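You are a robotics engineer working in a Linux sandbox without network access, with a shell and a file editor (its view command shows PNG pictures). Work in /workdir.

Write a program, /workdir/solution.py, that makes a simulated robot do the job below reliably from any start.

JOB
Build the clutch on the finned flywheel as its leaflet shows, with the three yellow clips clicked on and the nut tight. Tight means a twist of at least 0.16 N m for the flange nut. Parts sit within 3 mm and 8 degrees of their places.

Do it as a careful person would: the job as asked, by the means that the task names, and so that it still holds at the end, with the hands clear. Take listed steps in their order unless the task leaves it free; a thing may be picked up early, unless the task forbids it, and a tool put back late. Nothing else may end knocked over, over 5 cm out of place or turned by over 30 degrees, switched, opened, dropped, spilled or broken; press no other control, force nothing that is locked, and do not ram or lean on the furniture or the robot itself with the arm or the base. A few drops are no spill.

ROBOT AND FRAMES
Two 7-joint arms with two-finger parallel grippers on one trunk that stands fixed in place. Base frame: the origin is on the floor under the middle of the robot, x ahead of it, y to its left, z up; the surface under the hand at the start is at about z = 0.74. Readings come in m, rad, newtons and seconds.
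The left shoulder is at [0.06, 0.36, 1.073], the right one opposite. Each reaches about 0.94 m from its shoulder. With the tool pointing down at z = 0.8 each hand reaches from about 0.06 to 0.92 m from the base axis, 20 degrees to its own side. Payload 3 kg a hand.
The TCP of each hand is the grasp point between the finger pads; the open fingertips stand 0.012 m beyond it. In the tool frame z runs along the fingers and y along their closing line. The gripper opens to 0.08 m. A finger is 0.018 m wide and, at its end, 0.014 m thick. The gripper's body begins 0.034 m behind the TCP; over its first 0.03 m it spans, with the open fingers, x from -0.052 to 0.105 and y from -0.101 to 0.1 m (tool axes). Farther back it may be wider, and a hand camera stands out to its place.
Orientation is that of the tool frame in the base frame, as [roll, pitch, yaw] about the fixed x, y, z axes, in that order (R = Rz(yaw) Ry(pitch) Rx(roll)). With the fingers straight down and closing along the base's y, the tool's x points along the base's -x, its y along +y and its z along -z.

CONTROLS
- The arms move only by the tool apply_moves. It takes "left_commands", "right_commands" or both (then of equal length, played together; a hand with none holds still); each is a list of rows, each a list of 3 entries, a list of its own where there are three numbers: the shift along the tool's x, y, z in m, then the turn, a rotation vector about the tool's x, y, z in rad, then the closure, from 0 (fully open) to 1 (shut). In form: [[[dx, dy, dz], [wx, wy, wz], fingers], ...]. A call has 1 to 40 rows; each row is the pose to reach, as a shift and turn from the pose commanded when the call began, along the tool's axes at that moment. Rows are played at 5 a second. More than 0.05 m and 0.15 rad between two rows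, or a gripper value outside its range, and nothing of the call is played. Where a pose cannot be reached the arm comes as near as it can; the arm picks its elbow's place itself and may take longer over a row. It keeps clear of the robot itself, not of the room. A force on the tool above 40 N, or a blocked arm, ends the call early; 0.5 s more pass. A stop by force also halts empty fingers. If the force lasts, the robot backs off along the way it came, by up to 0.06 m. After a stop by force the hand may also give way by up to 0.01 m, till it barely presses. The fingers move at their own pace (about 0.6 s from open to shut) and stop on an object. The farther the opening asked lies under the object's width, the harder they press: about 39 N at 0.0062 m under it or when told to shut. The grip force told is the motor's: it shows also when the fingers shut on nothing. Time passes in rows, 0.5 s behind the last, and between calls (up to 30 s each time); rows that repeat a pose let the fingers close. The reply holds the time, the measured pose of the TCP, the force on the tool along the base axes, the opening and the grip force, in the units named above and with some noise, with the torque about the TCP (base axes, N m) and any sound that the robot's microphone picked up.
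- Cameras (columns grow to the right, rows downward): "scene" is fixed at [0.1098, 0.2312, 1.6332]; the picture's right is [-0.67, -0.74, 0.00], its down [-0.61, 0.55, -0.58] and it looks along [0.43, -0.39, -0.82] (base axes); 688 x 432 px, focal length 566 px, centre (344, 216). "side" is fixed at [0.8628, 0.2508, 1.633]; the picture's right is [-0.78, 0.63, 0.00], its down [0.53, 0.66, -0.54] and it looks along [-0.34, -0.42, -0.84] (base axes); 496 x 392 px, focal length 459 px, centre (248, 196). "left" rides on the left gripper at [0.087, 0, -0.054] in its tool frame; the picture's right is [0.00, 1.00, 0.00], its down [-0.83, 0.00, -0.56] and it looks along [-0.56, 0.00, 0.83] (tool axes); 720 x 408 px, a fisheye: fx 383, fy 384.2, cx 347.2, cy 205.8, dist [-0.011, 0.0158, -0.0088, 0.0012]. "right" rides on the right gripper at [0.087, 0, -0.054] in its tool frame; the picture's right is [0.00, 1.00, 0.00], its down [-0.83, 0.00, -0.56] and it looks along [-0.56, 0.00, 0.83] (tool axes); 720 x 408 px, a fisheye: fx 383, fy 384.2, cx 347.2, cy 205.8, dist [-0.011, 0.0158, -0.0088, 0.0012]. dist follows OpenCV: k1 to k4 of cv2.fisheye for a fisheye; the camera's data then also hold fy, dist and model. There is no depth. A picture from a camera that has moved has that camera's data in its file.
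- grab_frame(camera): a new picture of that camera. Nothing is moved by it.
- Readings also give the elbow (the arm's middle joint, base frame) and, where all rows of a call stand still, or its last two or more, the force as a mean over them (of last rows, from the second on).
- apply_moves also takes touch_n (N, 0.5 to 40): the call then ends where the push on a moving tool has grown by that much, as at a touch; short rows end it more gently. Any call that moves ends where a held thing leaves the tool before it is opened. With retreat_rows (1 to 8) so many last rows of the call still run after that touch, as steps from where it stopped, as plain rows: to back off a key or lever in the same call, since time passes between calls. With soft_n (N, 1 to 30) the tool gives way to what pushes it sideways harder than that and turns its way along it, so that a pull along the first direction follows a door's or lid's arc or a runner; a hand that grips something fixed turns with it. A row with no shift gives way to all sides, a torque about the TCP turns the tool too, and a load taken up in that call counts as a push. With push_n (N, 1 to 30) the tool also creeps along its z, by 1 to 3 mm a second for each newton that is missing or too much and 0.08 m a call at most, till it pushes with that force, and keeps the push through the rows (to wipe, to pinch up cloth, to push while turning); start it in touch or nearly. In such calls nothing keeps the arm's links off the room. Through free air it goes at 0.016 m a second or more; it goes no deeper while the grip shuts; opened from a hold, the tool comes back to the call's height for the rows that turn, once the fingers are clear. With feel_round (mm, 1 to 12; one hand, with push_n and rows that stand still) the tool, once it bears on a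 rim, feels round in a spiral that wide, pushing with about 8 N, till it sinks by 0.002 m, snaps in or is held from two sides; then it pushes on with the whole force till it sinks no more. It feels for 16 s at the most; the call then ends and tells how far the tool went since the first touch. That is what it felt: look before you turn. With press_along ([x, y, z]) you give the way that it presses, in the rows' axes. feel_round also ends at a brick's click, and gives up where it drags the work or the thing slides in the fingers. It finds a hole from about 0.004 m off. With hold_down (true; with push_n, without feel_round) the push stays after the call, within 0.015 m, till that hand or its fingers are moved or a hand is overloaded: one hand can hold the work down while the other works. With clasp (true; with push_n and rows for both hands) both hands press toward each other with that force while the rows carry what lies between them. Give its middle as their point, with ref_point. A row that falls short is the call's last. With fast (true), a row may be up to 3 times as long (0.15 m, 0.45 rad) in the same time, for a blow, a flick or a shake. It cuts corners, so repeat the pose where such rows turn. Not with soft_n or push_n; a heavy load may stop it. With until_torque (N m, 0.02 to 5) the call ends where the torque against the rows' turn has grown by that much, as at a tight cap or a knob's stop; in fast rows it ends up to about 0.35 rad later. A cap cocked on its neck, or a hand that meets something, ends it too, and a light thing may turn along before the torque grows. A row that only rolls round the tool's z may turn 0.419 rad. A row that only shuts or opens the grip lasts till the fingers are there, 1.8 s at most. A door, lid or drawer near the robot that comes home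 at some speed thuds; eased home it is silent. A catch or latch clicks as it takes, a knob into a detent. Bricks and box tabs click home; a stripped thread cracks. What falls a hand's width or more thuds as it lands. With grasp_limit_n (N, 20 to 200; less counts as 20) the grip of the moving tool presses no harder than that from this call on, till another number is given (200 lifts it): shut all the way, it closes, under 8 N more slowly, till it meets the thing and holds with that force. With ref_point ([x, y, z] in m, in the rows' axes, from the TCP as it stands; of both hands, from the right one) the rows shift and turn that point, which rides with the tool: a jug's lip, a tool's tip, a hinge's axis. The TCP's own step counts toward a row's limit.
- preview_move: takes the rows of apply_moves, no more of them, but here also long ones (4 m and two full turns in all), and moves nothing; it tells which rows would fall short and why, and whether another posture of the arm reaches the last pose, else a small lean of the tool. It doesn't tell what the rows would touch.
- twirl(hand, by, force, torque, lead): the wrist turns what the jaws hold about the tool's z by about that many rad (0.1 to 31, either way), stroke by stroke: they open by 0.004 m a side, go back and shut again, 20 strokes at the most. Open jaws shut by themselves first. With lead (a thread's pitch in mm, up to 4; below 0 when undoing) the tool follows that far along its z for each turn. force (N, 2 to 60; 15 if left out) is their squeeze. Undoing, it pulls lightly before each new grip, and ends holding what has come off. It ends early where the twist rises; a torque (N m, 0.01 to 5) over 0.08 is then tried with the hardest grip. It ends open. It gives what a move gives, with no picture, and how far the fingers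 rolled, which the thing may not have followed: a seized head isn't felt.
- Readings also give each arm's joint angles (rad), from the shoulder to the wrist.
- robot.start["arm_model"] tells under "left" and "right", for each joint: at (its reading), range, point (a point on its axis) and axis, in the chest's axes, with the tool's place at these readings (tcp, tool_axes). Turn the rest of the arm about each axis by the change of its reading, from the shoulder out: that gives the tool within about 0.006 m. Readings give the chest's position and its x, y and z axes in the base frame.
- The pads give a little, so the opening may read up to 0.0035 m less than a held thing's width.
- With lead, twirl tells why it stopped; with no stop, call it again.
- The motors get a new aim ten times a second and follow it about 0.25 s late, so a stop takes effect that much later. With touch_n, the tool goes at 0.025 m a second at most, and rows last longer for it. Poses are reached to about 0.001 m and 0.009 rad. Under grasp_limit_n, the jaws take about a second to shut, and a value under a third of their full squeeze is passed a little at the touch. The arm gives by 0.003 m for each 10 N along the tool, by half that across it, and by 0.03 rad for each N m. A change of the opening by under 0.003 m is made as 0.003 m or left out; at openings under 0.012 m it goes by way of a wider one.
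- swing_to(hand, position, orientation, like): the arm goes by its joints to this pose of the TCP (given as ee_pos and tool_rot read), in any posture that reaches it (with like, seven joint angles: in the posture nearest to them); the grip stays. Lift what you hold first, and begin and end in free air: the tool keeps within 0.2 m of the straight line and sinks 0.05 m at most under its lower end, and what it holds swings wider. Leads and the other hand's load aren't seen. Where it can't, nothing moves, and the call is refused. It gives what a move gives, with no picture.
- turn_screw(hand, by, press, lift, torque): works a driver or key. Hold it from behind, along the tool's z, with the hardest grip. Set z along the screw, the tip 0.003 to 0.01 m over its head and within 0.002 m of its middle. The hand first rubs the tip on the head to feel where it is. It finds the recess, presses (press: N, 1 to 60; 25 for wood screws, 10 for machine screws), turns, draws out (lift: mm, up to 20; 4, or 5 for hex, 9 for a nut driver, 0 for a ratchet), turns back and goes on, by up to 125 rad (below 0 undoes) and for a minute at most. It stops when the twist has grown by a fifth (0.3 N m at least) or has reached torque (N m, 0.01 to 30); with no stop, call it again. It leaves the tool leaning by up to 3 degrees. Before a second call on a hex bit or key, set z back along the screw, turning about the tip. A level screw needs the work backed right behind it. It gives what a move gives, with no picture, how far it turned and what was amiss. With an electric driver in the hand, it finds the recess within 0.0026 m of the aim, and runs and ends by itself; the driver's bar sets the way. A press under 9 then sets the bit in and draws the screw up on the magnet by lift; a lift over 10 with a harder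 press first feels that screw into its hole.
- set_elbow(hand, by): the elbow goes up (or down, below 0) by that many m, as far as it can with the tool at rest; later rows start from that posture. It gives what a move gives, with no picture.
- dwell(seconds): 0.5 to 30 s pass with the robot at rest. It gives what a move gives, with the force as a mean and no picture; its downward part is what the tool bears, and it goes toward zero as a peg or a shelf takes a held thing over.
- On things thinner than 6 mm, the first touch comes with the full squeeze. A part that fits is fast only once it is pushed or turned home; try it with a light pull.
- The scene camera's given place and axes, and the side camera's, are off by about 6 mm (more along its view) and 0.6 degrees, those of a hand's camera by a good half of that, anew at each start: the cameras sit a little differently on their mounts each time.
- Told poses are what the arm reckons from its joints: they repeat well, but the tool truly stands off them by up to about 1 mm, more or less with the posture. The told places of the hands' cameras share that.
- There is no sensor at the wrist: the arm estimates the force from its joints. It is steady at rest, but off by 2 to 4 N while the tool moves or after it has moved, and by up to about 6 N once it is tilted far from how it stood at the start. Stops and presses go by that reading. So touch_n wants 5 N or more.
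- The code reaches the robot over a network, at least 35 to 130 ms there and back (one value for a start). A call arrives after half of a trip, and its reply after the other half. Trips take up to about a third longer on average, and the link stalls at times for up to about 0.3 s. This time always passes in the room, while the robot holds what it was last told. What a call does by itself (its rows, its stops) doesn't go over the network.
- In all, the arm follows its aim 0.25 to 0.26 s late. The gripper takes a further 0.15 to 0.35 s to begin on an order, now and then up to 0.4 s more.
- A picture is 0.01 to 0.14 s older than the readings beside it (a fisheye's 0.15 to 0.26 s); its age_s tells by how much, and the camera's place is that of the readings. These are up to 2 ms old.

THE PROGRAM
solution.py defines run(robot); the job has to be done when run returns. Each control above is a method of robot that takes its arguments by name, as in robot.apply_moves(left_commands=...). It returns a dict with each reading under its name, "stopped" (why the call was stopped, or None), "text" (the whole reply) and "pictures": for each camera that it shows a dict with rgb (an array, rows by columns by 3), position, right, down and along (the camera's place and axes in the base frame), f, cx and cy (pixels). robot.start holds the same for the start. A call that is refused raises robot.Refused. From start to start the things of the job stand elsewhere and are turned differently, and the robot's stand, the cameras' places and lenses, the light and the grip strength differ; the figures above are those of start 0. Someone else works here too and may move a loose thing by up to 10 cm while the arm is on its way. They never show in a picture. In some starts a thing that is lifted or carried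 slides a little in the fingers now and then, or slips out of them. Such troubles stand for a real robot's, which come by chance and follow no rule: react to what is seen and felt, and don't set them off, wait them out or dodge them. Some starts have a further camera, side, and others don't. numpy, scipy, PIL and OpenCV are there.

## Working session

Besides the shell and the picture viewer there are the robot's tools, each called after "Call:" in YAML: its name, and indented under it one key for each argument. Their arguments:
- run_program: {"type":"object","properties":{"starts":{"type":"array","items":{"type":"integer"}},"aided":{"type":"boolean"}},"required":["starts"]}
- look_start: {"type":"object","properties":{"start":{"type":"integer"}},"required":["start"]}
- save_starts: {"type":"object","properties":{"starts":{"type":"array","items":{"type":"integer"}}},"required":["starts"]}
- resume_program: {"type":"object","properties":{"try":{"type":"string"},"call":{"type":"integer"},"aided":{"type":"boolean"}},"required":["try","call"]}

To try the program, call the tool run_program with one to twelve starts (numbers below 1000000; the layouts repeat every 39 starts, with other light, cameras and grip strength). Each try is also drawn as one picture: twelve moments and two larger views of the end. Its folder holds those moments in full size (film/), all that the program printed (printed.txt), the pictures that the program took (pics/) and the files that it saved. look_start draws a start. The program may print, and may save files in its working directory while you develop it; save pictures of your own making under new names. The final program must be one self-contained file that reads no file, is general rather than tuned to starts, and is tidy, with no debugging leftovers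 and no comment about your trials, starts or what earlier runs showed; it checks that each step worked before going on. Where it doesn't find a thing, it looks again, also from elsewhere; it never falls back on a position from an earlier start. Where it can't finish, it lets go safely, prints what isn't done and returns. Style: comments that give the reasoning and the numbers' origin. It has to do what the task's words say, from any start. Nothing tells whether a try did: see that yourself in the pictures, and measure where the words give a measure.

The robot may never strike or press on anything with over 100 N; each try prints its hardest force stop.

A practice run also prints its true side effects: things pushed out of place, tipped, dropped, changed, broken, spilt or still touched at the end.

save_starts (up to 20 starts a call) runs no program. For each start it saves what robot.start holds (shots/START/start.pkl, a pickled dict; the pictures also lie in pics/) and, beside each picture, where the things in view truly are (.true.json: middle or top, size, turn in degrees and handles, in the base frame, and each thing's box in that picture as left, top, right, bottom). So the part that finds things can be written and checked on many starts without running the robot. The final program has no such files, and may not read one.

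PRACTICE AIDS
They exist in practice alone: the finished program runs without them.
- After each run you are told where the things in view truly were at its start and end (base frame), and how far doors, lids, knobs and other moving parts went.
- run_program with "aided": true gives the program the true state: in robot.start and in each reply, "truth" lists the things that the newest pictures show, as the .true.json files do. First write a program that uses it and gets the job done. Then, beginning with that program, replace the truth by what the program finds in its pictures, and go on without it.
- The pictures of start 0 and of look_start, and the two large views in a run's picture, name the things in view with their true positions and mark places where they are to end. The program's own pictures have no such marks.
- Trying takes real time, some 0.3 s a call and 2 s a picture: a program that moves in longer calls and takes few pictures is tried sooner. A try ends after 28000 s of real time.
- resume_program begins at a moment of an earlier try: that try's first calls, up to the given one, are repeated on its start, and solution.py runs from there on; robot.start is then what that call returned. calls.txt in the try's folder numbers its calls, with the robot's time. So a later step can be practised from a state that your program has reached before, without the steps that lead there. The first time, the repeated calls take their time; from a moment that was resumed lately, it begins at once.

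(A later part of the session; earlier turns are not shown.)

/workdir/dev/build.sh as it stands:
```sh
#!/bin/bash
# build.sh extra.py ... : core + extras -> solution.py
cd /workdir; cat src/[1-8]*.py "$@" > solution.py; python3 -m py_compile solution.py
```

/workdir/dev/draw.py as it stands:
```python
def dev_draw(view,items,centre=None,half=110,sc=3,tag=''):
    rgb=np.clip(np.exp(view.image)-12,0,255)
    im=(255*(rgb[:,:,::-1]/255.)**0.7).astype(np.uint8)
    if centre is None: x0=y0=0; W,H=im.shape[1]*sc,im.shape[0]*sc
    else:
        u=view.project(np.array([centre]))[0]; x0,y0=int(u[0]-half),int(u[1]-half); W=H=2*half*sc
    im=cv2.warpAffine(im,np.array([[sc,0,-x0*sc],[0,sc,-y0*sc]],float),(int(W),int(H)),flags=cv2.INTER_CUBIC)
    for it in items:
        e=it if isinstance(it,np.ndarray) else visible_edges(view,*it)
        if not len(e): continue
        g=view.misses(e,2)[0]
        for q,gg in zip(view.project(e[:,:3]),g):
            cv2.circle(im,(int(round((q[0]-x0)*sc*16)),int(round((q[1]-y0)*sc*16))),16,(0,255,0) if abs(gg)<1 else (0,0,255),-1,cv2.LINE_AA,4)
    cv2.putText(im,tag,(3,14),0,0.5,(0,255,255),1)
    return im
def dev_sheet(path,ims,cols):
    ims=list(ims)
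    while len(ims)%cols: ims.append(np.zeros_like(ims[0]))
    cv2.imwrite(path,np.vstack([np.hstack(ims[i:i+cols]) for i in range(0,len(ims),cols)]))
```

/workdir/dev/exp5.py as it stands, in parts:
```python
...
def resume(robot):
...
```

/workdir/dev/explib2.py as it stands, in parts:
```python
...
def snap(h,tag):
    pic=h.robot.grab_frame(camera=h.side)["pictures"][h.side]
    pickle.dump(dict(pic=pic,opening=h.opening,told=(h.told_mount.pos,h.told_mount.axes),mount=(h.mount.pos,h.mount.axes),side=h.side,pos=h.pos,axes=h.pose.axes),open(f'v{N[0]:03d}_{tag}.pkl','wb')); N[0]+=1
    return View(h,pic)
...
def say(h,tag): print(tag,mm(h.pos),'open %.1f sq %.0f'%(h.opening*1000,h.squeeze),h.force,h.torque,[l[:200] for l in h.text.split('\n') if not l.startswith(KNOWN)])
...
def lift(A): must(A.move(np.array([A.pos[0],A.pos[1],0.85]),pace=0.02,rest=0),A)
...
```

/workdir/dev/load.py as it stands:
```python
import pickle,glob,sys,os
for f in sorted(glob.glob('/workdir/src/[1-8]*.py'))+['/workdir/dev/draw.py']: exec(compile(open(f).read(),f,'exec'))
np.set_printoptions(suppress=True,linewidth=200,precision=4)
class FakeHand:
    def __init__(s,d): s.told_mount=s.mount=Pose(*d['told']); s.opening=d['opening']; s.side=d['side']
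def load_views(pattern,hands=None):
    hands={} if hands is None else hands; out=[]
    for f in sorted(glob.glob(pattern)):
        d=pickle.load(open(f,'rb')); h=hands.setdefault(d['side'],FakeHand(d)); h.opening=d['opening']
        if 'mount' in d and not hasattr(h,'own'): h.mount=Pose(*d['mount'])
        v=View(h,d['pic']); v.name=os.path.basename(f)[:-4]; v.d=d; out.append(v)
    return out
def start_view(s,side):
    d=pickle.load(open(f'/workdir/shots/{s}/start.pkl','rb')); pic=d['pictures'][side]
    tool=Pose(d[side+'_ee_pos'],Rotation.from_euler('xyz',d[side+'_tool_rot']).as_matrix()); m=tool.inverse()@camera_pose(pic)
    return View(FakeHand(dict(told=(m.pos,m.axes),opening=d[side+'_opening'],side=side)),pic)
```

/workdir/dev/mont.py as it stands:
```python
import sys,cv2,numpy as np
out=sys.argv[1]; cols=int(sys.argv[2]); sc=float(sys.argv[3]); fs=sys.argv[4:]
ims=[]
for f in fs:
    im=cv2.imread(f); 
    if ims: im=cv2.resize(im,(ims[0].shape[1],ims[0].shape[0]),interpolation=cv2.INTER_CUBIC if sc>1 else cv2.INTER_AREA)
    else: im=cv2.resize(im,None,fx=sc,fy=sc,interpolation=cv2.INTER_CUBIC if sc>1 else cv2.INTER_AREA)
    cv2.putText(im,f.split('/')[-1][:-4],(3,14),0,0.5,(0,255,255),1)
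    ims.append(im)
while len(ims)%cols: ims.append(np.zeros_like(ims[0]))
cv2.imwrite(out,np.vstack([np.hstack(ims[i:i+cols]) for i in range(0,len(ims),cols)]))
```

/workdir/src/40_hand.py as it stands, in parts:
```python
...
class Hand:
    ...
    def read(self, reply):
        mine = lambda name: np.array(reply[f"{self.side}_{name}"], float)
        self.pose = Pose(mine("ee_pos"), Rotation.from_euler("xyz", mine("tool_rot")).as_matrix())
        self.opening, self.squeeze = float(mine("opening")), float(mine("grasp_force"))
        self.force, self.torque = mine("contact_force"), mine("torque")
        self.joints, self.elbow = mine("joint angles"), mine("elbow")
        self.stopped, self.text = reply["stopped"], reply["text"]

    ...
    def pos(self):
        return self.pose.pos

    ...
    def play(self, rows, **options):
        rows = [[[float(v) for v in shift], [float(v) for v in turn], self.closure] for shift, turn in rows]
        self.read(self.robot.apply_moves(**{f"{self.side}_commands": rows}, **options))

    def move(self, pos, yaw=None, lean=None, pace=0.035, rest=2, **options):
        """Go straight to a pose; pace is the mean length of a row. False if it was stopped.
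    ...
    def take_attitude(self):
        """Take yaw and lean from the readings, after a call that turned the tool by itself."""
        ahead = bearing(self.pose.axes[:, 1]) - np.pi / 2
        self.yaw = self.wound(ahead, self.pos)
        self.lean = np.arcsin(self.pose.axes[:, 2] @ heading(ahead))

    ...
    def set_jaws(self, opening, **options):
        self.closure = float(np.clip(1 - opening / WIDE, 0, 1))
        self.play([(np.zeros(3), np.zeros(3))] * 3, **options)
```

```bash
cd /workdir; cat runs/008_start0/printed.txt | cut -c1-400 | head -60; tail -3 runs/008_start0/calls.txt; ls runs/008_start0/*.pkl | xargs -n1 basename | tr '\n' ' '
```

```text
told now [ 0.0861944   0.00009478 -0.05400007] {'position': array([ 0.4195, -0.2017,  0.904 ]), 'right': array([-0.986 ,  0.1663,  0.0018]), 'down': array([0.1385, 0.8154, 0.5621]), 'along': array([ 0.092 ,  0.5546, -0.827 ]), 'f': 383.0, 'cx': 347.2, 'cy': 205.8, 'fy': 384.2, 'dist': array([-0.011 ,  0.0158, -0.0088,  0.0012]), 'model': 'fisheye', 'age_s': 0.231}
clip found 0.95 [ 721.2 -231.7  739.4] 0.0 0.0 0.98
closed [ 721.2 -231.7  753.7] open 13.0 sq 39 [ 0.1 -2.2 -0.3] [0.16 0.11 0.08] []
 at grip [-0.4  0.2 14.1] 0.53 moved [ 0.  -0.4  0. ]
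lifted [ 720.9 -231.3  783.4] open 13.0 sq 39 [-0.5 -0.7 -0.7] [ 0.14  0.07 -0.01] []
 held [-0.4  0.4 14.1] 0.003 0.53
 held [-0.5  0.4 14.1] 0.004 0.53
 fw [ 429.7 -135.9  740.5] -11.1 0.84
 err [ 0.4 -0.5  0.1]
g [ 455.1 -140.5  788.4]
on pin [ 455.2 -140.1  791.2] open 13.0 sq 39 [-0.1 -0.3  0.8] [ 0.05 -0.02  0.25] ["stopped in row 8 (right hand): the force on the tool changed by as much as was asked; the commanded pose now lies on the row's line, as far along as the tool got"]
 held [-0.3  0.4 14.2] 0.006 0.53
push 8 [ 455.3 -140.1  791.2] open 13.0 sq 39 [-2.3 -1.7  9.4] [0.   0.04 0.24] []
 held [-0.2  0.4 14.2] 0.005 0.53
push 12 [ 455.4 -140.1  791.1] open 13.0 sq 38 [-3.1 -2.1 12.1] [-0.01  0.05  0.24] []
 held [-0.3  0.4 14.2] 0.004 0.53
push 16 [ 455.7 -140.1  790.8] open 13.0 sq 39 [-3.8 -2.9 17.2] [-0.04  0.08  0.24] []
 held [-0.4  0.4 14.1] 0.002 0.53
push 22 [ 455.9 -140.   786.1] open 12.6 sq 39 [-3.8 -1.7 21. ] [0.   0.05 0.12] ['heard: snap']
 held [-0.2  1.4 14.2] 0.004 0.33
released [ 455.6 -140.2  786.3] open 23.8 sq 0 [0.3 0.8 0. ] [0.01 0.1  0.07] []
 SEATED clip [25.4  0.  34.3] 0.0 0.97 fw [ 430.6 -135.5  740.8] -10.1
clip found 0.96 [ 783.9 -221.2  739.3] 0.0 0.0 0.95
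closed [ 784.1 -220.5  754. ] open 12.6 sq 39 [-0.2 -0.6 -0.8] [0.08 0.05 0.08] []
 at grip [-0.   0.3 14.3] 0.53 moved [0.2 0.6 0. ]
lifted [ 783.6 -220.6  784.3] open 12.6 sq 39 [1.1 0.1 0.8] [0.02 0.23 0.11] []
 held [ 0.1  0.4 14.3] 0.008 0.53
 held [ 0.1  0.4 14.3] 0.012 0.53
 fw [ 430.2 -135.8  740.4] -10.1 0.75
 err [1.1 0.1 1. ]
g [ 421.2 -112.   788.5]
on pin [ 421.5 -111.9  791.9] open 12.6 sq 39 [ 0.4 -0.6  0.8] [ 0.14  0.1  -0.02] ["stopped in row 9 (right hand): the force on the tool changed by as much as was asked; the commanded pose now lies on the row's line, as far along as the tool got"]
 held [ 0.2  0.4 14.4] 0.007 0.53
touch push [ 421.9 -112.5  787.6] open 12.6 sq 39 [ 2.2 -0.2  0.5] [0.11 0.26 0.01] ['heard: snap', "stopped in row 8 (right hand): the force on the tool changed by as much as was asked; the commanded pose now lies on the row's line, as far along as the tool got"]
 held [ 0.1  0.4 14.3] 0.012 0.53
touch push [ 421.4 -112.4  787.5] open 12.6 sq 39 [ 1.6 -1.4  1.6] [0.09 0.28 0.11] ["stopped in row 6 (right hand): the force on the tool changed by as much as was asked; the commanded pose now lies on the row's line, as far along as the tool got"]
 held [ 0.   0.4 14.3] 0.012 0.53
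touch push [ 421.4 -112.6  787.4] open 12.6 sq 39 [ 1.2 -0.8  1.4] [0.12 0.2  0.08] ["stopped in row 6 (right hand): the force on the tool changed by as much as was asked; the commanded pose now lies on the row's line, as far along as the tool got"]
 held [-0.1  0.3 14.3] 0.011 0.53
released [ 421.4 -112.5  787.4] open 23.8 sq 0 [ 1.  -0.5  1.2] [0.12 0.23 0.1 ] []
 SEATED clip [-12.6  22.1  34.2] 0.0 0.97 fw [ 429.8 -135.5  740.3] -9.5
clip found 0.94 [535.7 -73.7 739.6] 0.0 0.0 0.98
closed [535.1 -73.  754.7] open 12.6 sq 40 [1.2 1.  0.1] [-0.03  0.18 -0.01] []
 at grip [-0.8  0.4 14.9] 0.53 moved [0.  0.5 0. ]
lifted [535.6 -73.7 784.4] open 12.6 sq 40 [ 0.7 -0.1 -0.6] [0.01 0.17 0.12] []
 held [-0.8  0.4 14.9] 0.001 0.53
 held [-0.8  0.4 14.9] 0.001 0.53
 fw [ 430.  -135.7  740.5] -9.7 0.76
 err [-0.  -0.1  0.3]
g [ 413.6 -156.1  789.2]
on pin [ 414.3 -156.1  791.9] open 12.6 sq 39 [0.1 0.3 1.2] [0.06 0.07 0.11] ["stopped in row 9 (right hand): the force on the tool changed by as much as was asked; the commanded pose now lies on the row's line, as far along as the tool got"]
 held [-0.7  0.4 14.9] 0.008 0.53
push 28 [ 413.9 -156.   788.3] open 12.6 sq 39 [-7.3 -3.9 27.2] [0.14 0.11 0.09] ['heard: snap']
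 held [-0.8  0.5 14.9] 0.006 0.53
released [ 413.6 -156.3  788.3] open 23.4 sq 0 [-0.1  0.5  0.8] [ 0.09  0.05 -0.02] []
 SEATED clip [-12.8 -21.9  34.9] 0.0 1.0 fw [ 429.4 -136.7  740.7] -9.2
bush found 0.86 [ 549.2 -317.6  740.2] 0.0 0.0 0.81
closed [ 549.6 -318.1  770.2] open 20.9 sq 39 [ 0.6 -0.4  0.4] [0.23 0.03 0.18] []
 at grip [ 0.2  0.5 30.2] 1.0 moved [-0.4 -0.4 -0.1]
lifted [ 549.  -317.8  800.5] open 20.9 sq 39 [ 0.1  1.1 -0.7] [-0.1   0.15  0.01] []
374 495.2 s apply_moves
375 496.2 s apply_moves
376 496.2 s grab_frame
v000_cliphi.pkl v001_cliplo.pkl v002_clipgrip.pkl v003_clipheld.pkl v004_clipover.pkl v005_clipentry.pkl v006_clipon.pkl v007_clippush.pkl v008_clippush.pkl v009_clippush.pkl v010_clippush.pkl v011_clipafter.pkl v012_cliphi.pkl v013_cliplo.pkl v014_clipgrip.pkl v015_clipheld.pkl v016_clipover.pkl v017_clipentry.pkl v018_clipon.pkl v019_clippush.pkl v020_clippush.pkl v021_clippush.pkl v022_clipafter.pkl v023_cliphi.pkl v024_cliplo.pkl v025_clipgrip.pkl v026_clipheld.pkl v027_clipover.pkl v028_clipentry.pkl v029_clipon.pkl v030_clippush.pkl v031_clipafter.pkl v032_bushhi.pkl v033_bushlo.pkl v034_bushgrip.pkl v035_bushheld.pkl v036_bushover.pkl v037_bushentry.pkl v038_bushon.pkl v039_bushafter.pkl v040_drumhi.pkl v041_drumlo.pkl v042_drumgrip.pkl v043_drumheld.pkl v044_drumover.pkl v045_drumentry.pkl v046_drumon.pkl v047_drumafter.pkl 
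```

View /workdir/runs/008_start0/film.png

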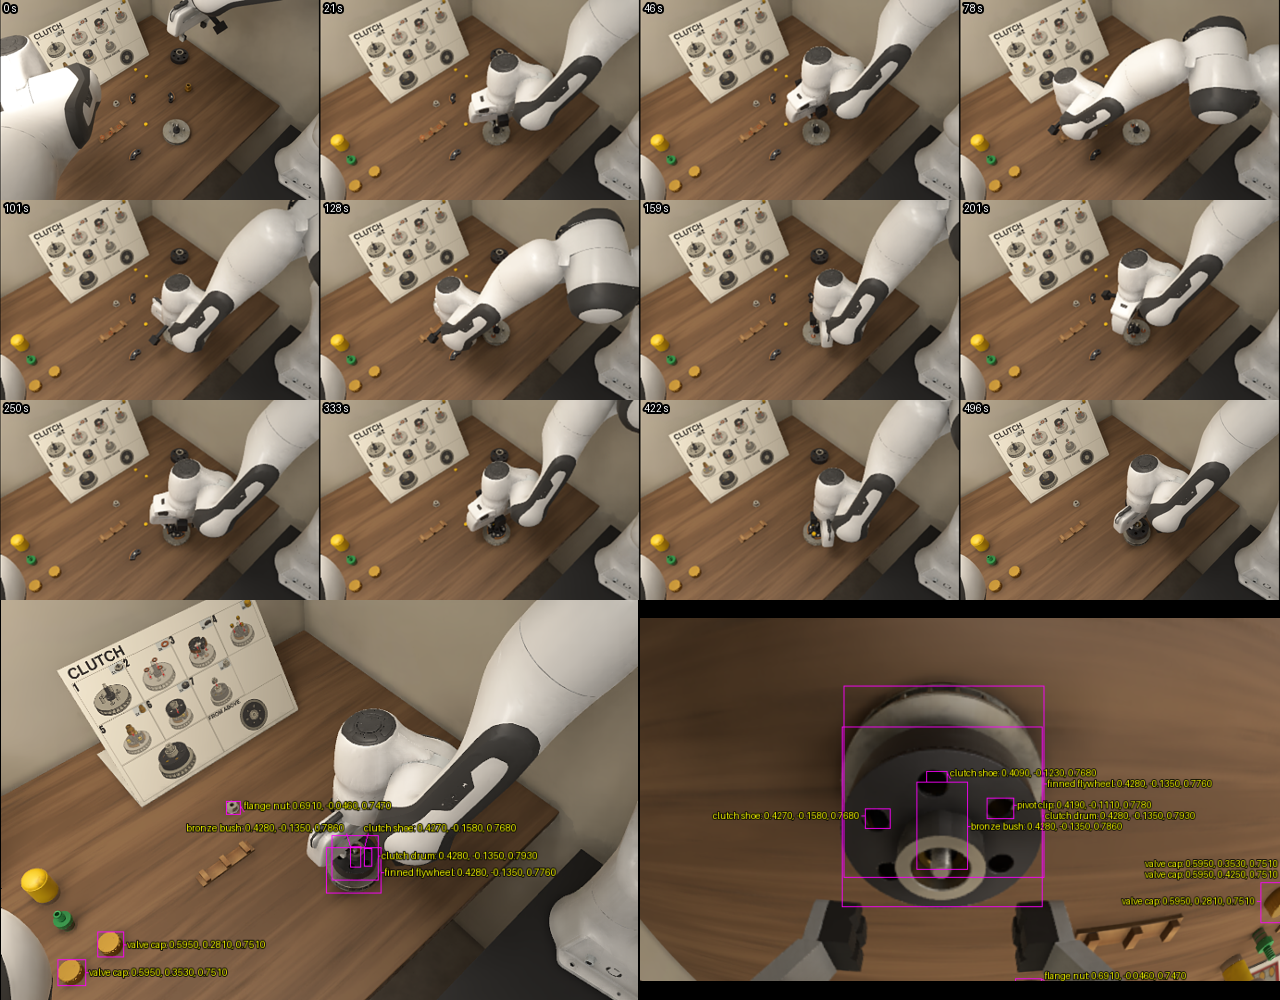

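```bash
cd /workdir; cat > tmp/a.py <<'EOF'
exec(open('/workdir/dev/load.py').read())
vs=load_views('/workdir/runs/008_start0/v0*.pkl')
sel=[v for v in vs if v.name[:4] in ('v006','v011','v031','v038','v039','v044','v045','v046','v047')]
fw=np.array([0.429,-0.136,0.775])
dev_sheet('/workdir/tmp/a.png',[dev_draw(v,[],fw,half=150,sc=1.5,tag=v.name) for v in sel],3)
EOF
python3 tmp/a.py
```

```text
(no output)
```

View /workdir/tmp/a.png

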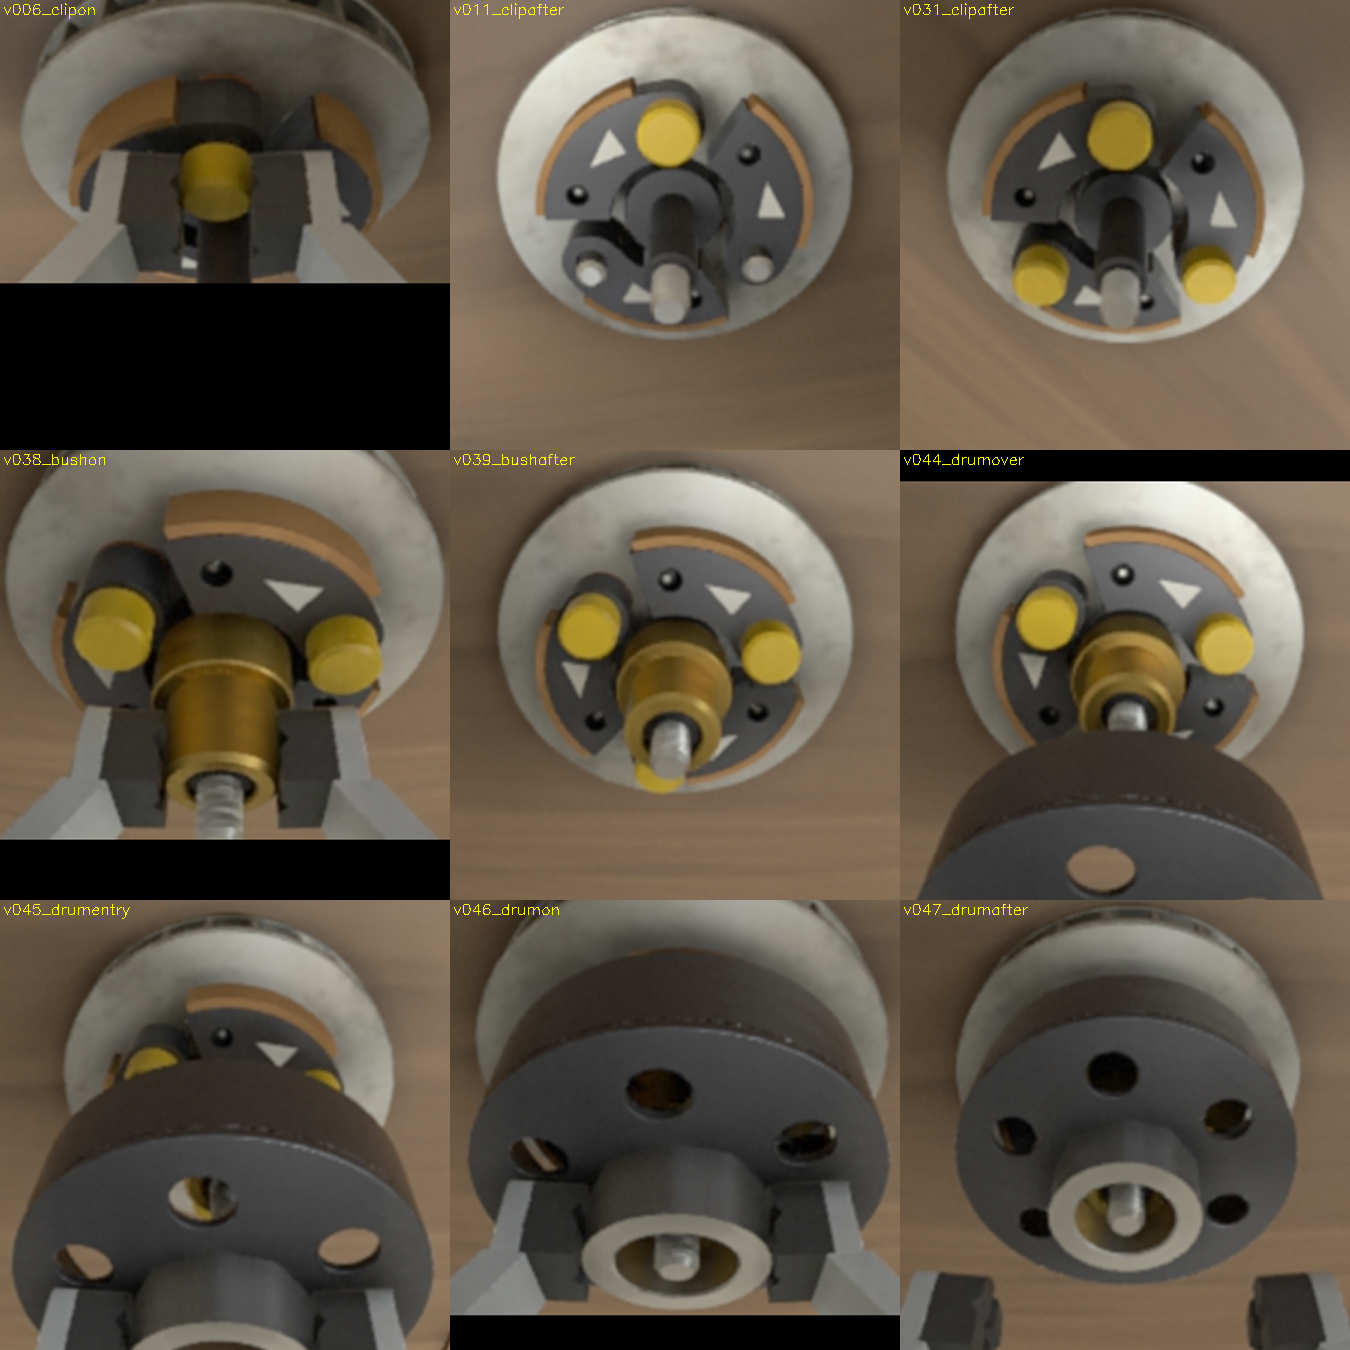

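```bash
cd /workdir; ls tmp runs/004_start0 runs/005_start0 runs/005_start0/pics runs/002_start1/* | tr '\n' ' ' | cut -c1-3000; sed -n '360,376p' runs/008_start0/calls.txt
```

```text
runs/002_start1/pics: 000_left.json 000_left.png 000_right.json 000_right.png 000_scene.json 000_scene.png 000_side.json 000_side.png  runs/004_start0: bush0.pkl bush0.png bush1.pkl bush1.png calls.txt clip0.pkl clip0.png clip1.pkl clip1.png drum0.pkl drum0.png drum1.pkl drum1.png film film.png fw0.pkl fw0.png fw1.pkl fw1.png fw2.pkl fw2.png fw3.pkl fw3.png leaf0.pkl leaf0.png leaf1.pkl leaf1.png leaf2.pkl leaf2.png leaf3.pkl leaf3.png leaf4.pkl leaf4.png leaf5.pkl leaf5.png leaf6.pkl leaf6.png leaf7.pkl leaf7.png nut0.pkl nut0.png nut1.pkl nut1.png pics printed.txt shim0.pkl shim0.png shim1.pkl shim1.png shoe0.pkl shoe0.png shoe1.pkl shoe1.png solution.py  runs/005_start0: bush0.pkl bush0.png bush1.pkl bush1.png bush2.pkl bush2.png calls.txt clip0.pkl clip0.png clip1.pkl clip1.png clip2.pkl clip2.png drum0.pkl drum0.png drum1.pkl drum1.png drum2.pkl drum2.png film film.png fw00.pkl fw00.png fw01.pkl fw01.png fw02.pkl fw02.png fw03.pkl fw03.png fw04.pkl fw04.png fw05.pkl fw05.png fw06.pkl fw06.png fw07.pkl fw07.png fw08.pkl fw08.png fw09.pkl fw09.png fw10.pkl fw10.png fw11.pkl fw11.png fw12.pkl fw12.png fw13.pkl fw13.png fw14.pkl fw14.png hand0.pkl hand0.png hand1.pkl hand1.png hand2.pkl hand2.png nut0.pkl nut0.png nut1.pkl nut1.png nut2.pkl nut2.png pics printed.txt shim0.pkl shim0.png shim1.pkl shim1.png shim2.pkl shim2.png shoe0.pkl shoe0.png shoe1.pkl shoe1.png shoe2.pkl shoe2.png solution.py  runs/005_start0/pics: 000_left.json 000_left.png 000_right.json 000_right.png 000_scene.json 000_scene.png 000_side.json 000_side.png 006_right.json 006_right.png 009_right.json 009_right.png 013_right.json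 013_right.png 016_right.json 016_right.png 020_right.json 020_right.png 023_right.json 023_right.png 027_right.json 027_right.png 030_right.json 030_right.png 034_right.json 034_right.png 037_right.json 037_right.png 041_right.json 041_right.png 045_right.json 045_right.png 048_right.json 048_right.png 052_right.json 052_right.png 055_right.json 055_right.png 060_right.json 060_right.png 063_right.json 063_right.png 065_right.json 065_right.png 070_right.json 070_right.png 072_right.json 072_right.png 075_right.json 075_right.png 079_right.json 079_right.png 082_right.json 082_right.png 084_right.json 084_right.png 089_right.json 089_right.png 091_right.json 091_right.png 094_right.json 094_right.png 099_right.json 099_right.png 101_right.json 101_right.png 104_right.json 104_right.png 109_right.json 109_right.png 111_right.json 111_right.png 114_right.json 114_right.png 120_right.json 120_right.png 123_right.json 123_right.png 127_right.json 127_right.png  tmp: a.png a.py f1.py f2.py f3.py f4.py f5.py f6.py f7.py layout.py m.png m2.png m3.png mount0.pkl ov0.png ov1.png ov2.png ov3.png ov4.png overview.py reach.py s0.pkl x0.pkl x1.pkl 
360 477.1 s apply_moves
361 477.2 s grab_frame
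362 479.4 s apply_moves
363 479.4 s grab_frame
364 480.8 s apply_moves
365 483.8 s apply_moves
366 484.9 s apply_moves
367 485.0 s grab_frame
368 485.8 s apply_moves
369 487.1 s apply_moves
370 487.2 s grab_frame
371 491.0 s apply_moves
372 491.0 s grab_frame
373 493.2 s apply_moves
374 495.2 s apply_moves
375 496.2 s apply_moves
376 496.2 s grab_frame
```

```bash
cd /workdir; python3 dev/mont.py tmp/m.png 2 1.1 runs/004_start0/leaf{2,3,4,5,6,7}.png
cat > dev/exp6.py <<'EOF'
def run(robot):
  try:
    L,A=resume(robot); A.closure=1.0; say(A,'start')
    Z=np.zeros(3)
    rows=[(Z,[0,0,0.06*i]) for i in range(1,9)]+[(Z,[0,0,0.06*i]) for i in range(7,-1,-1)]
    A.play(rows,push_n=6); say(A,'twist'); snap(A,'twist')
    if A.pos[2]>0.805:
        A.play([(Z,Z)]*4,push_n=10,feel_round=2); say(A,'feel'); snap(A,'feel')
    A.play([(Z,Z)]*8,push_n=12); say(A,'push'); snap(A,'push')
    A.take_attitude()
    A.set_jaws(0.05); say(A,'released')
    lift(A); snap(A,'drumafter')
  except SystemExit: pass
EOF
sed -n '1,/^def run/p' dev/exp5.py | head -n -1 > dev/res.py
dev/build.sh dev/explib2.py dev/res.py dev/exp6.py
```

```text
(no output)
```

View /workdir/tmp/m.png

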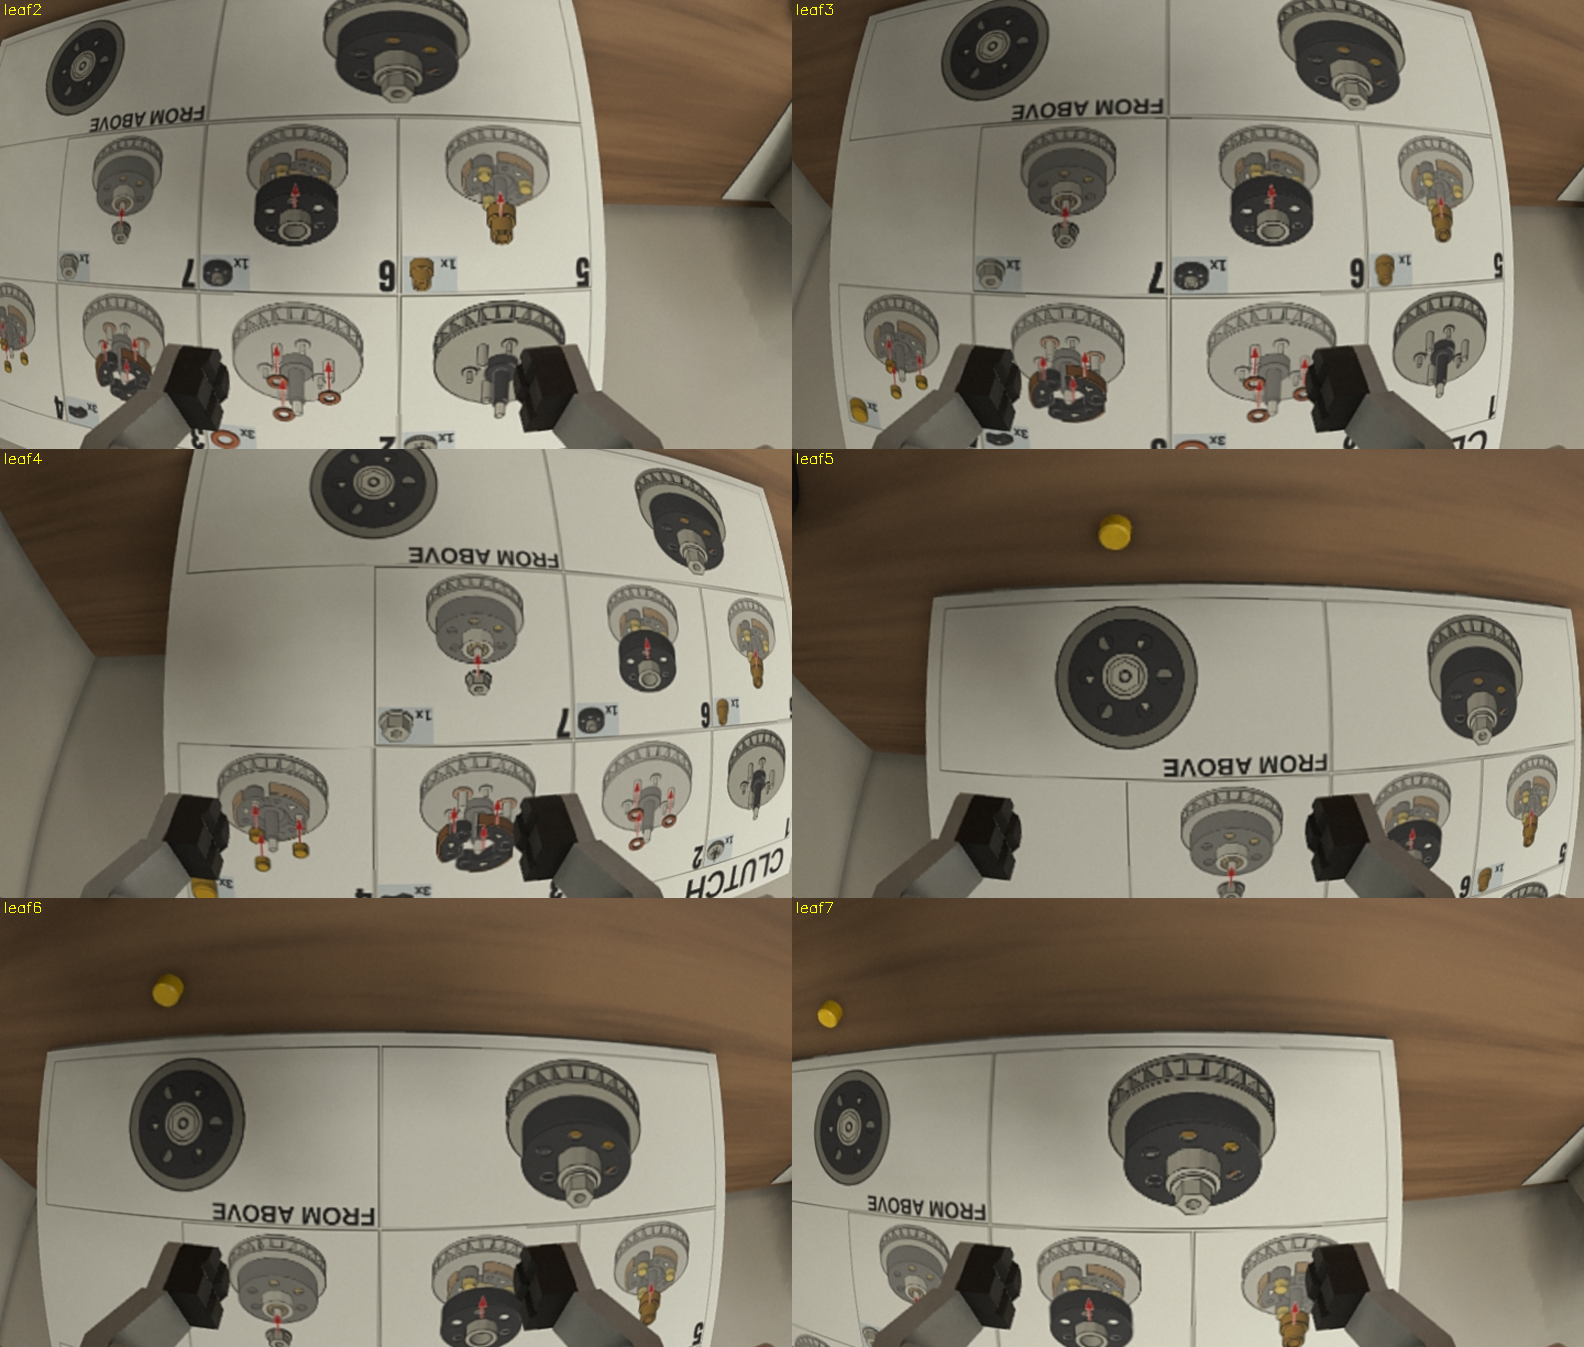

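Call:
resume_program:
  try: "008_start0"
  call: 371
  aided: true

```text
start 0: the program ran to its end; ended at 518 s after 11 calls; force stops 0; side effects: none; picture: runs/009_start0/film.png
truly, at the start (base frame, m): finned flywheel middle [0.431, -0.136, 0.776], turned -100.0 degrees; copper shim middle [0.595, 0.086, 0.756], turned -90.0 degrees; clutch shoe middle [0.563, -0.233, 0.746], turned -167.0 degrees; copper shim middle [0.591, 0.052, 0.751], turned -98.0 degrees; clutch shoe middle [0.666, -0.113, 0.746], turned 10.0 degrees; copper shim middle [0.594, 0.01, 0.747], turned -93.0 degrees; clutch shoe middle [0.465, 0.036, 0.746], turned -29.0 degrees; bronze bush middle [0.549, -0.318, 0.756], turned -179.0 degrees; clutch drum middle [0.708, -0.422, 0.76], turned -175.0 degrees; pivot clip middle [0.72, -0.232, 0.744], turned 33.0 degrees; pivot clip middle [0.783, -0.221, 0.744], turned 154.0 degrees; pivot clip middle [0.535, -0.074, 0.744], turned 118.0 degrees; flange nut middle [0.691, -0.046, 0.747], turned 120.0 degrees; valve cap middle [0.595, 0.281, 0.751], turned -90.0 degrees; valve cap middle [0.595, 0.353, 0.751], turned -90.0 degrees; inlet strainer middle [0.68, 0.32, 0.766], turned -90.0 degrees
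truly, at the end (base frame, m): finned flywheel middle [0.428, -0.136, 0.776], turned -101.0 degrees; clutch shoe middle [0.448, -0.125, 0.768], turned -11.0 degrees; clutch shoe middle [0.409, -0.123, 0.768], turned 109.0 degrees; clutch shoe middle [0.426, -0.158, 0.768], turned -132.0 degrees; bronze bush middle [0.428, -0.136, 0.786], turned -173.0 degrees; clutch drum middle [0.427, -0.135, 0.792], turned -167.0 degrees; pivot clip middle [0.453, -0.141, 0.778], turned -163.0 degrees; pivot clip middle [0.419, -0.112, 0.778], turned 69.0 degrees; pivot clip middle [0.411, -0.155, 0.778], turned 166.0 degrees; flange nut middle [0.691, -0.046, 0.747], turned 120.0 degrees; valve cap middle [0.595, 0.425, 0.751], turned -90.0 degrees; valve cap middle [0.595, 0.353, 0.751], turned -90.0 degrees; valve cap middle [0.595, 0.281, 0.751], turned -90.0 degrees; sealing ring middle [0.68, 0.415, 0.757], turned -90.0 degrees; inlet strainer middle [0.68, 0.32, 0.766], turned -90.0 degrees
told now [ 0.0865085  -0.00030306 -0.05422728] {'position': array([ 0.3406, -0.1351,  0.8702]), 'right': array([-0.0002,  1.    , -0.    ]), 'down': array([0.8294, 0.0002, 0.5586]), 'along': array([ 0.5586,  0.0001, -0.8294]), 'f': 383.0, 'cx': 347.2, 'cy': 205.8, 'fy': 384.2, 'dist': array([-0.011 ,  0.0158, -0.0088,  0.0012]), 'model': 'fisheye', 'age_s': 0.223}
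start [ 427.  -134.8  815.8] open 32.8 sq 36 [ 0.5  2.4 -3.2] [0.03 0.09 0.09] []
twist [ 427.  -134.8  813.2] open 32.8 sq 36 [ 0.2 -0.2  3.3] [0.14 0.18 0.04] []
feel [ 426.7 -134.9  810. ] open 32.8 sq 36 [ 2.2 -3.1  5.4] [-0.04  0.19 -0.1 ] ['the right tool went since the first touch: [-0.0003, 0.0, -0.0031]']
push [ 426.8 -134.9  810. ] open 32.8 sq 36 [ 0.  -3.8 11.3] [-0.11  0.01 -0.12] []
released [ 426.8 -135.2  810. ] open 49.7 sq 0 [-0.3  0.2  0.7] [ 0.05  0.09 -0.06] []
```

```bash
cd /workdir; cat > dev/exp6.py <<'EOF'
def run(robot):
  try:
    L,A=resume(robot); A.closure=1.0; say(A,'start')
    Z=np.zeros(3)
    L.move(np.array([0.43,0.10,0.9]),-np.pi/2,0.8); say(L,'L'); L.move(np.array([0.43,0.02,0.82]),touch_n=8); say(L,'L'); snap(L,'side')
    A.play([(Z,Z)]*10,push_n=6); say(A,'push')
    rows=[(Z,[0,0,0.06*i]) for i in range(1,9)]+[(Z,[0,0,0.06*i]) for i in range(7,-1,-1)]
    A.play(rows,push_n=6); say(A,'twist'); snap(L,'twist')
    if A.pos[2]>0.805:
        A.play([(Z,Z)]*4,push_n=10,feel_round=2); say(A,'feel'); snap(L,'feel')
    if A.pos[2]>0.805:
        A.play([(Z,Z)]*12,push_n=28); say(A,'push28'); snap(L,'push')
    A.take_attitude()
    A.set_jaws(0.05); say(A,'released')
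    lift(A); snap(A,'drumafter'); snap(L,'after')
  except SystemExit: pass
EOF
dev/build.sh dev/explib2.py dev/res.py dev/exp6.py
```

```text
(no output)
```

Call:
resume_program:
  try: "008_start0"
  call: 373
  aided: true

```text
start 0: the program ran to its end; ended at 535 s after 16 calls; force stops 0; side effects: none; picture: runs/010_start0/film.png
truly, at the start (base frame, m): finned flywheel middle [0.431, -0.136, 0.776], turned -100.0 degrees; copper shim middle [0.595, 0.086, 0.756], turned -90.0 degrees; clutch shoe middle [0.563, -0.233, 0.746], turned -167.0 degrees; copper shim middle [0.591, 0.052, 0.751], turned -98.0 degrees; clutch shoe middle [0.666, -0.113, 0.746], turned 10.0 degrees; copper shim middle [0.594, 0.01, 0.747], turned -93.0 degrees; clutch shoe middle [0.465, 0.036, 0.746], turned -29.0 degrees; bronze bush middle [0.549, -0.318, 0.756], turned -179.0 degrees; clutch drum middle [0.708, -0.422, 0.76], turned -175.0 degrees; pivot clip middle [0.72, -0.232, 0.744], turned 33.0 degrees; pivot clip middle [0.783, -0.221, 0.744], turned 154.0 degrees; pivot clip middle [0.535, -0.074, 0.744], turned 118.0 degrees; flange nut middle [0.691, -0.046, 0.747], turned 120.0 degrees; valve cap middle [0.595, 0.281, 0.751], turned -90.0 degrees; valve cap middle [0.595, 0.353, 0.751], turned -90.0 degrees; inlet strainer middle [0.68, 0.32, 0.766], turned -90.0 degrees
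truly, at the end (base frame, m): finned flywheel middle [0.427, -0.136, 0.776], turned -98.0 degrees; clutch shoe middle [0.447, -0.125, 0.768], turned -9.0 degrees; clutch shoe middle [0.408, -0.124, 0.768], turned 112.0 degrees; clutch shoe middle [0.427, -0.159, 0.768], turned -129.0 degrees; bronze bush middle [0.427, -0.137, 0.786], turned -178.0 degrees; clutch drum middle [0.427, -0.136, 0.782], turned -165.0 degrees; pivot clip middle [0.452, -0.14, 0.778], turned -161.0 degrees; pivot clip middle [0.418, -0.113, 0.778], turned 72.0 degrees; flange nut middle [0.691, -0.046, 0.747], turned 120.0 degrees; valve cap middle [0.595, 0.281, 0.751], turned -90.0 degrees; valve cap middle [0.595, 0.353, 0.751], turned -90.0 degrees; inlet strainer middle [0.68, 0.32, 0.766], turned -90.0 degrees; air chamber middle [0.76, 0.32, 0.777], turned -90.0 degrees
told now [ 0.08649971 -0.00064939 -0.0539011 ] {'position': array([ 0.3407, -0.1351,  0.8657]), 'right': array([-0.0005,  1.    ,  0.0008]), 'down': array([ 0.8282, -0.    ,  0.5605]), 'along': array([ 0.5605,  0.0009, -0.8282]), 'f': 383.0, 'cx': 347.2, 'cy': 205.8, 'fy': 384.2, 'dist': array([-0.011 ,  0.0158, -0.0088,  0.0012]), 'model': 'fisheye', 'age_s': 0.21}
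start [ 427.2 -134.4  811.8] open 32.8 sq 36 [-2.9  0.3 10. ] [ 0.   -0.12 -0.01] []
L [430.1 100.  900. ] open 79.9 sq 0 [-3.  -1.9  2.2] [ 0.32 -0.13  0.41] []
L [429.7  20.1 819.9] open 79.9 sq 0 [-2.1 -1.2  1.6] [0.25 0.11 0.32] []
push [ 427.2 -134.5  811.7] open 32.8 sq 36 [-0.6  1.5  5.6] [ 0.01 -0.12  0.03] []
twist [ 427.1 -134.7  811.6] open 32.8 sq 36 [1.  1.8 3. ] [0.23 0.24 0.11] []
feel [ 426.9 -135.6  809.9] open 32.8 sq 36 [4.8 3.2 6.3] [0.12 0.21 0.03] ['the right tool went since the first touch: [-0.0002, -0.0007, -0.0015]']
push28 [ 426.2 -135.9  798.9] open 32.8 sq 36 [-3.  -0.5 28.5] [-0.38  0.09  0.06] []
released [ 426.1 -136.2  799. ] open 49.7 sq 0 [-0.1  0.   0.4] [-0.07  0.03  0.04] []
```

```bash
cd /workdir; cat > tmp/a.py <<'EOF'
exec(open('/workdir/dev/load.py').read())
vs=load_views('/workdir/runs/010_start0/v0*.pkl')
fw=np.array([0.429,-0.136,0.775])
dev_sheet('/workdir/tmp/a.png',[dev_draw(v,[],fw,half=110,sc=2.2,tag=v.name) for v in vs],3)
EOF
python3 tmp/a.py; cat runs/010_start0/calls.txt | tail -18
```

```text
372 490.8 s grab_frame
373 492.9 s apply_moves
374 494.0 s dwell
375 494.1 s grab_frame
376 499.5 s apply_moves
377 505.0 s apply_moves
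378 505.0 s grab_frame
379 507.6 s apply_moves
380 511.4 s apply_moves
381 511.5 s grab_frame
382 528.3 s apply_moves
383 528.3 s grab_frame
384 531.3 s apply_moves
385 531.4 s grab_frame
386 533.9 s apply_moves
387 535.0 s apply_moves
388 535.1 s grab_frame
389 535.2 s grab_frame
```

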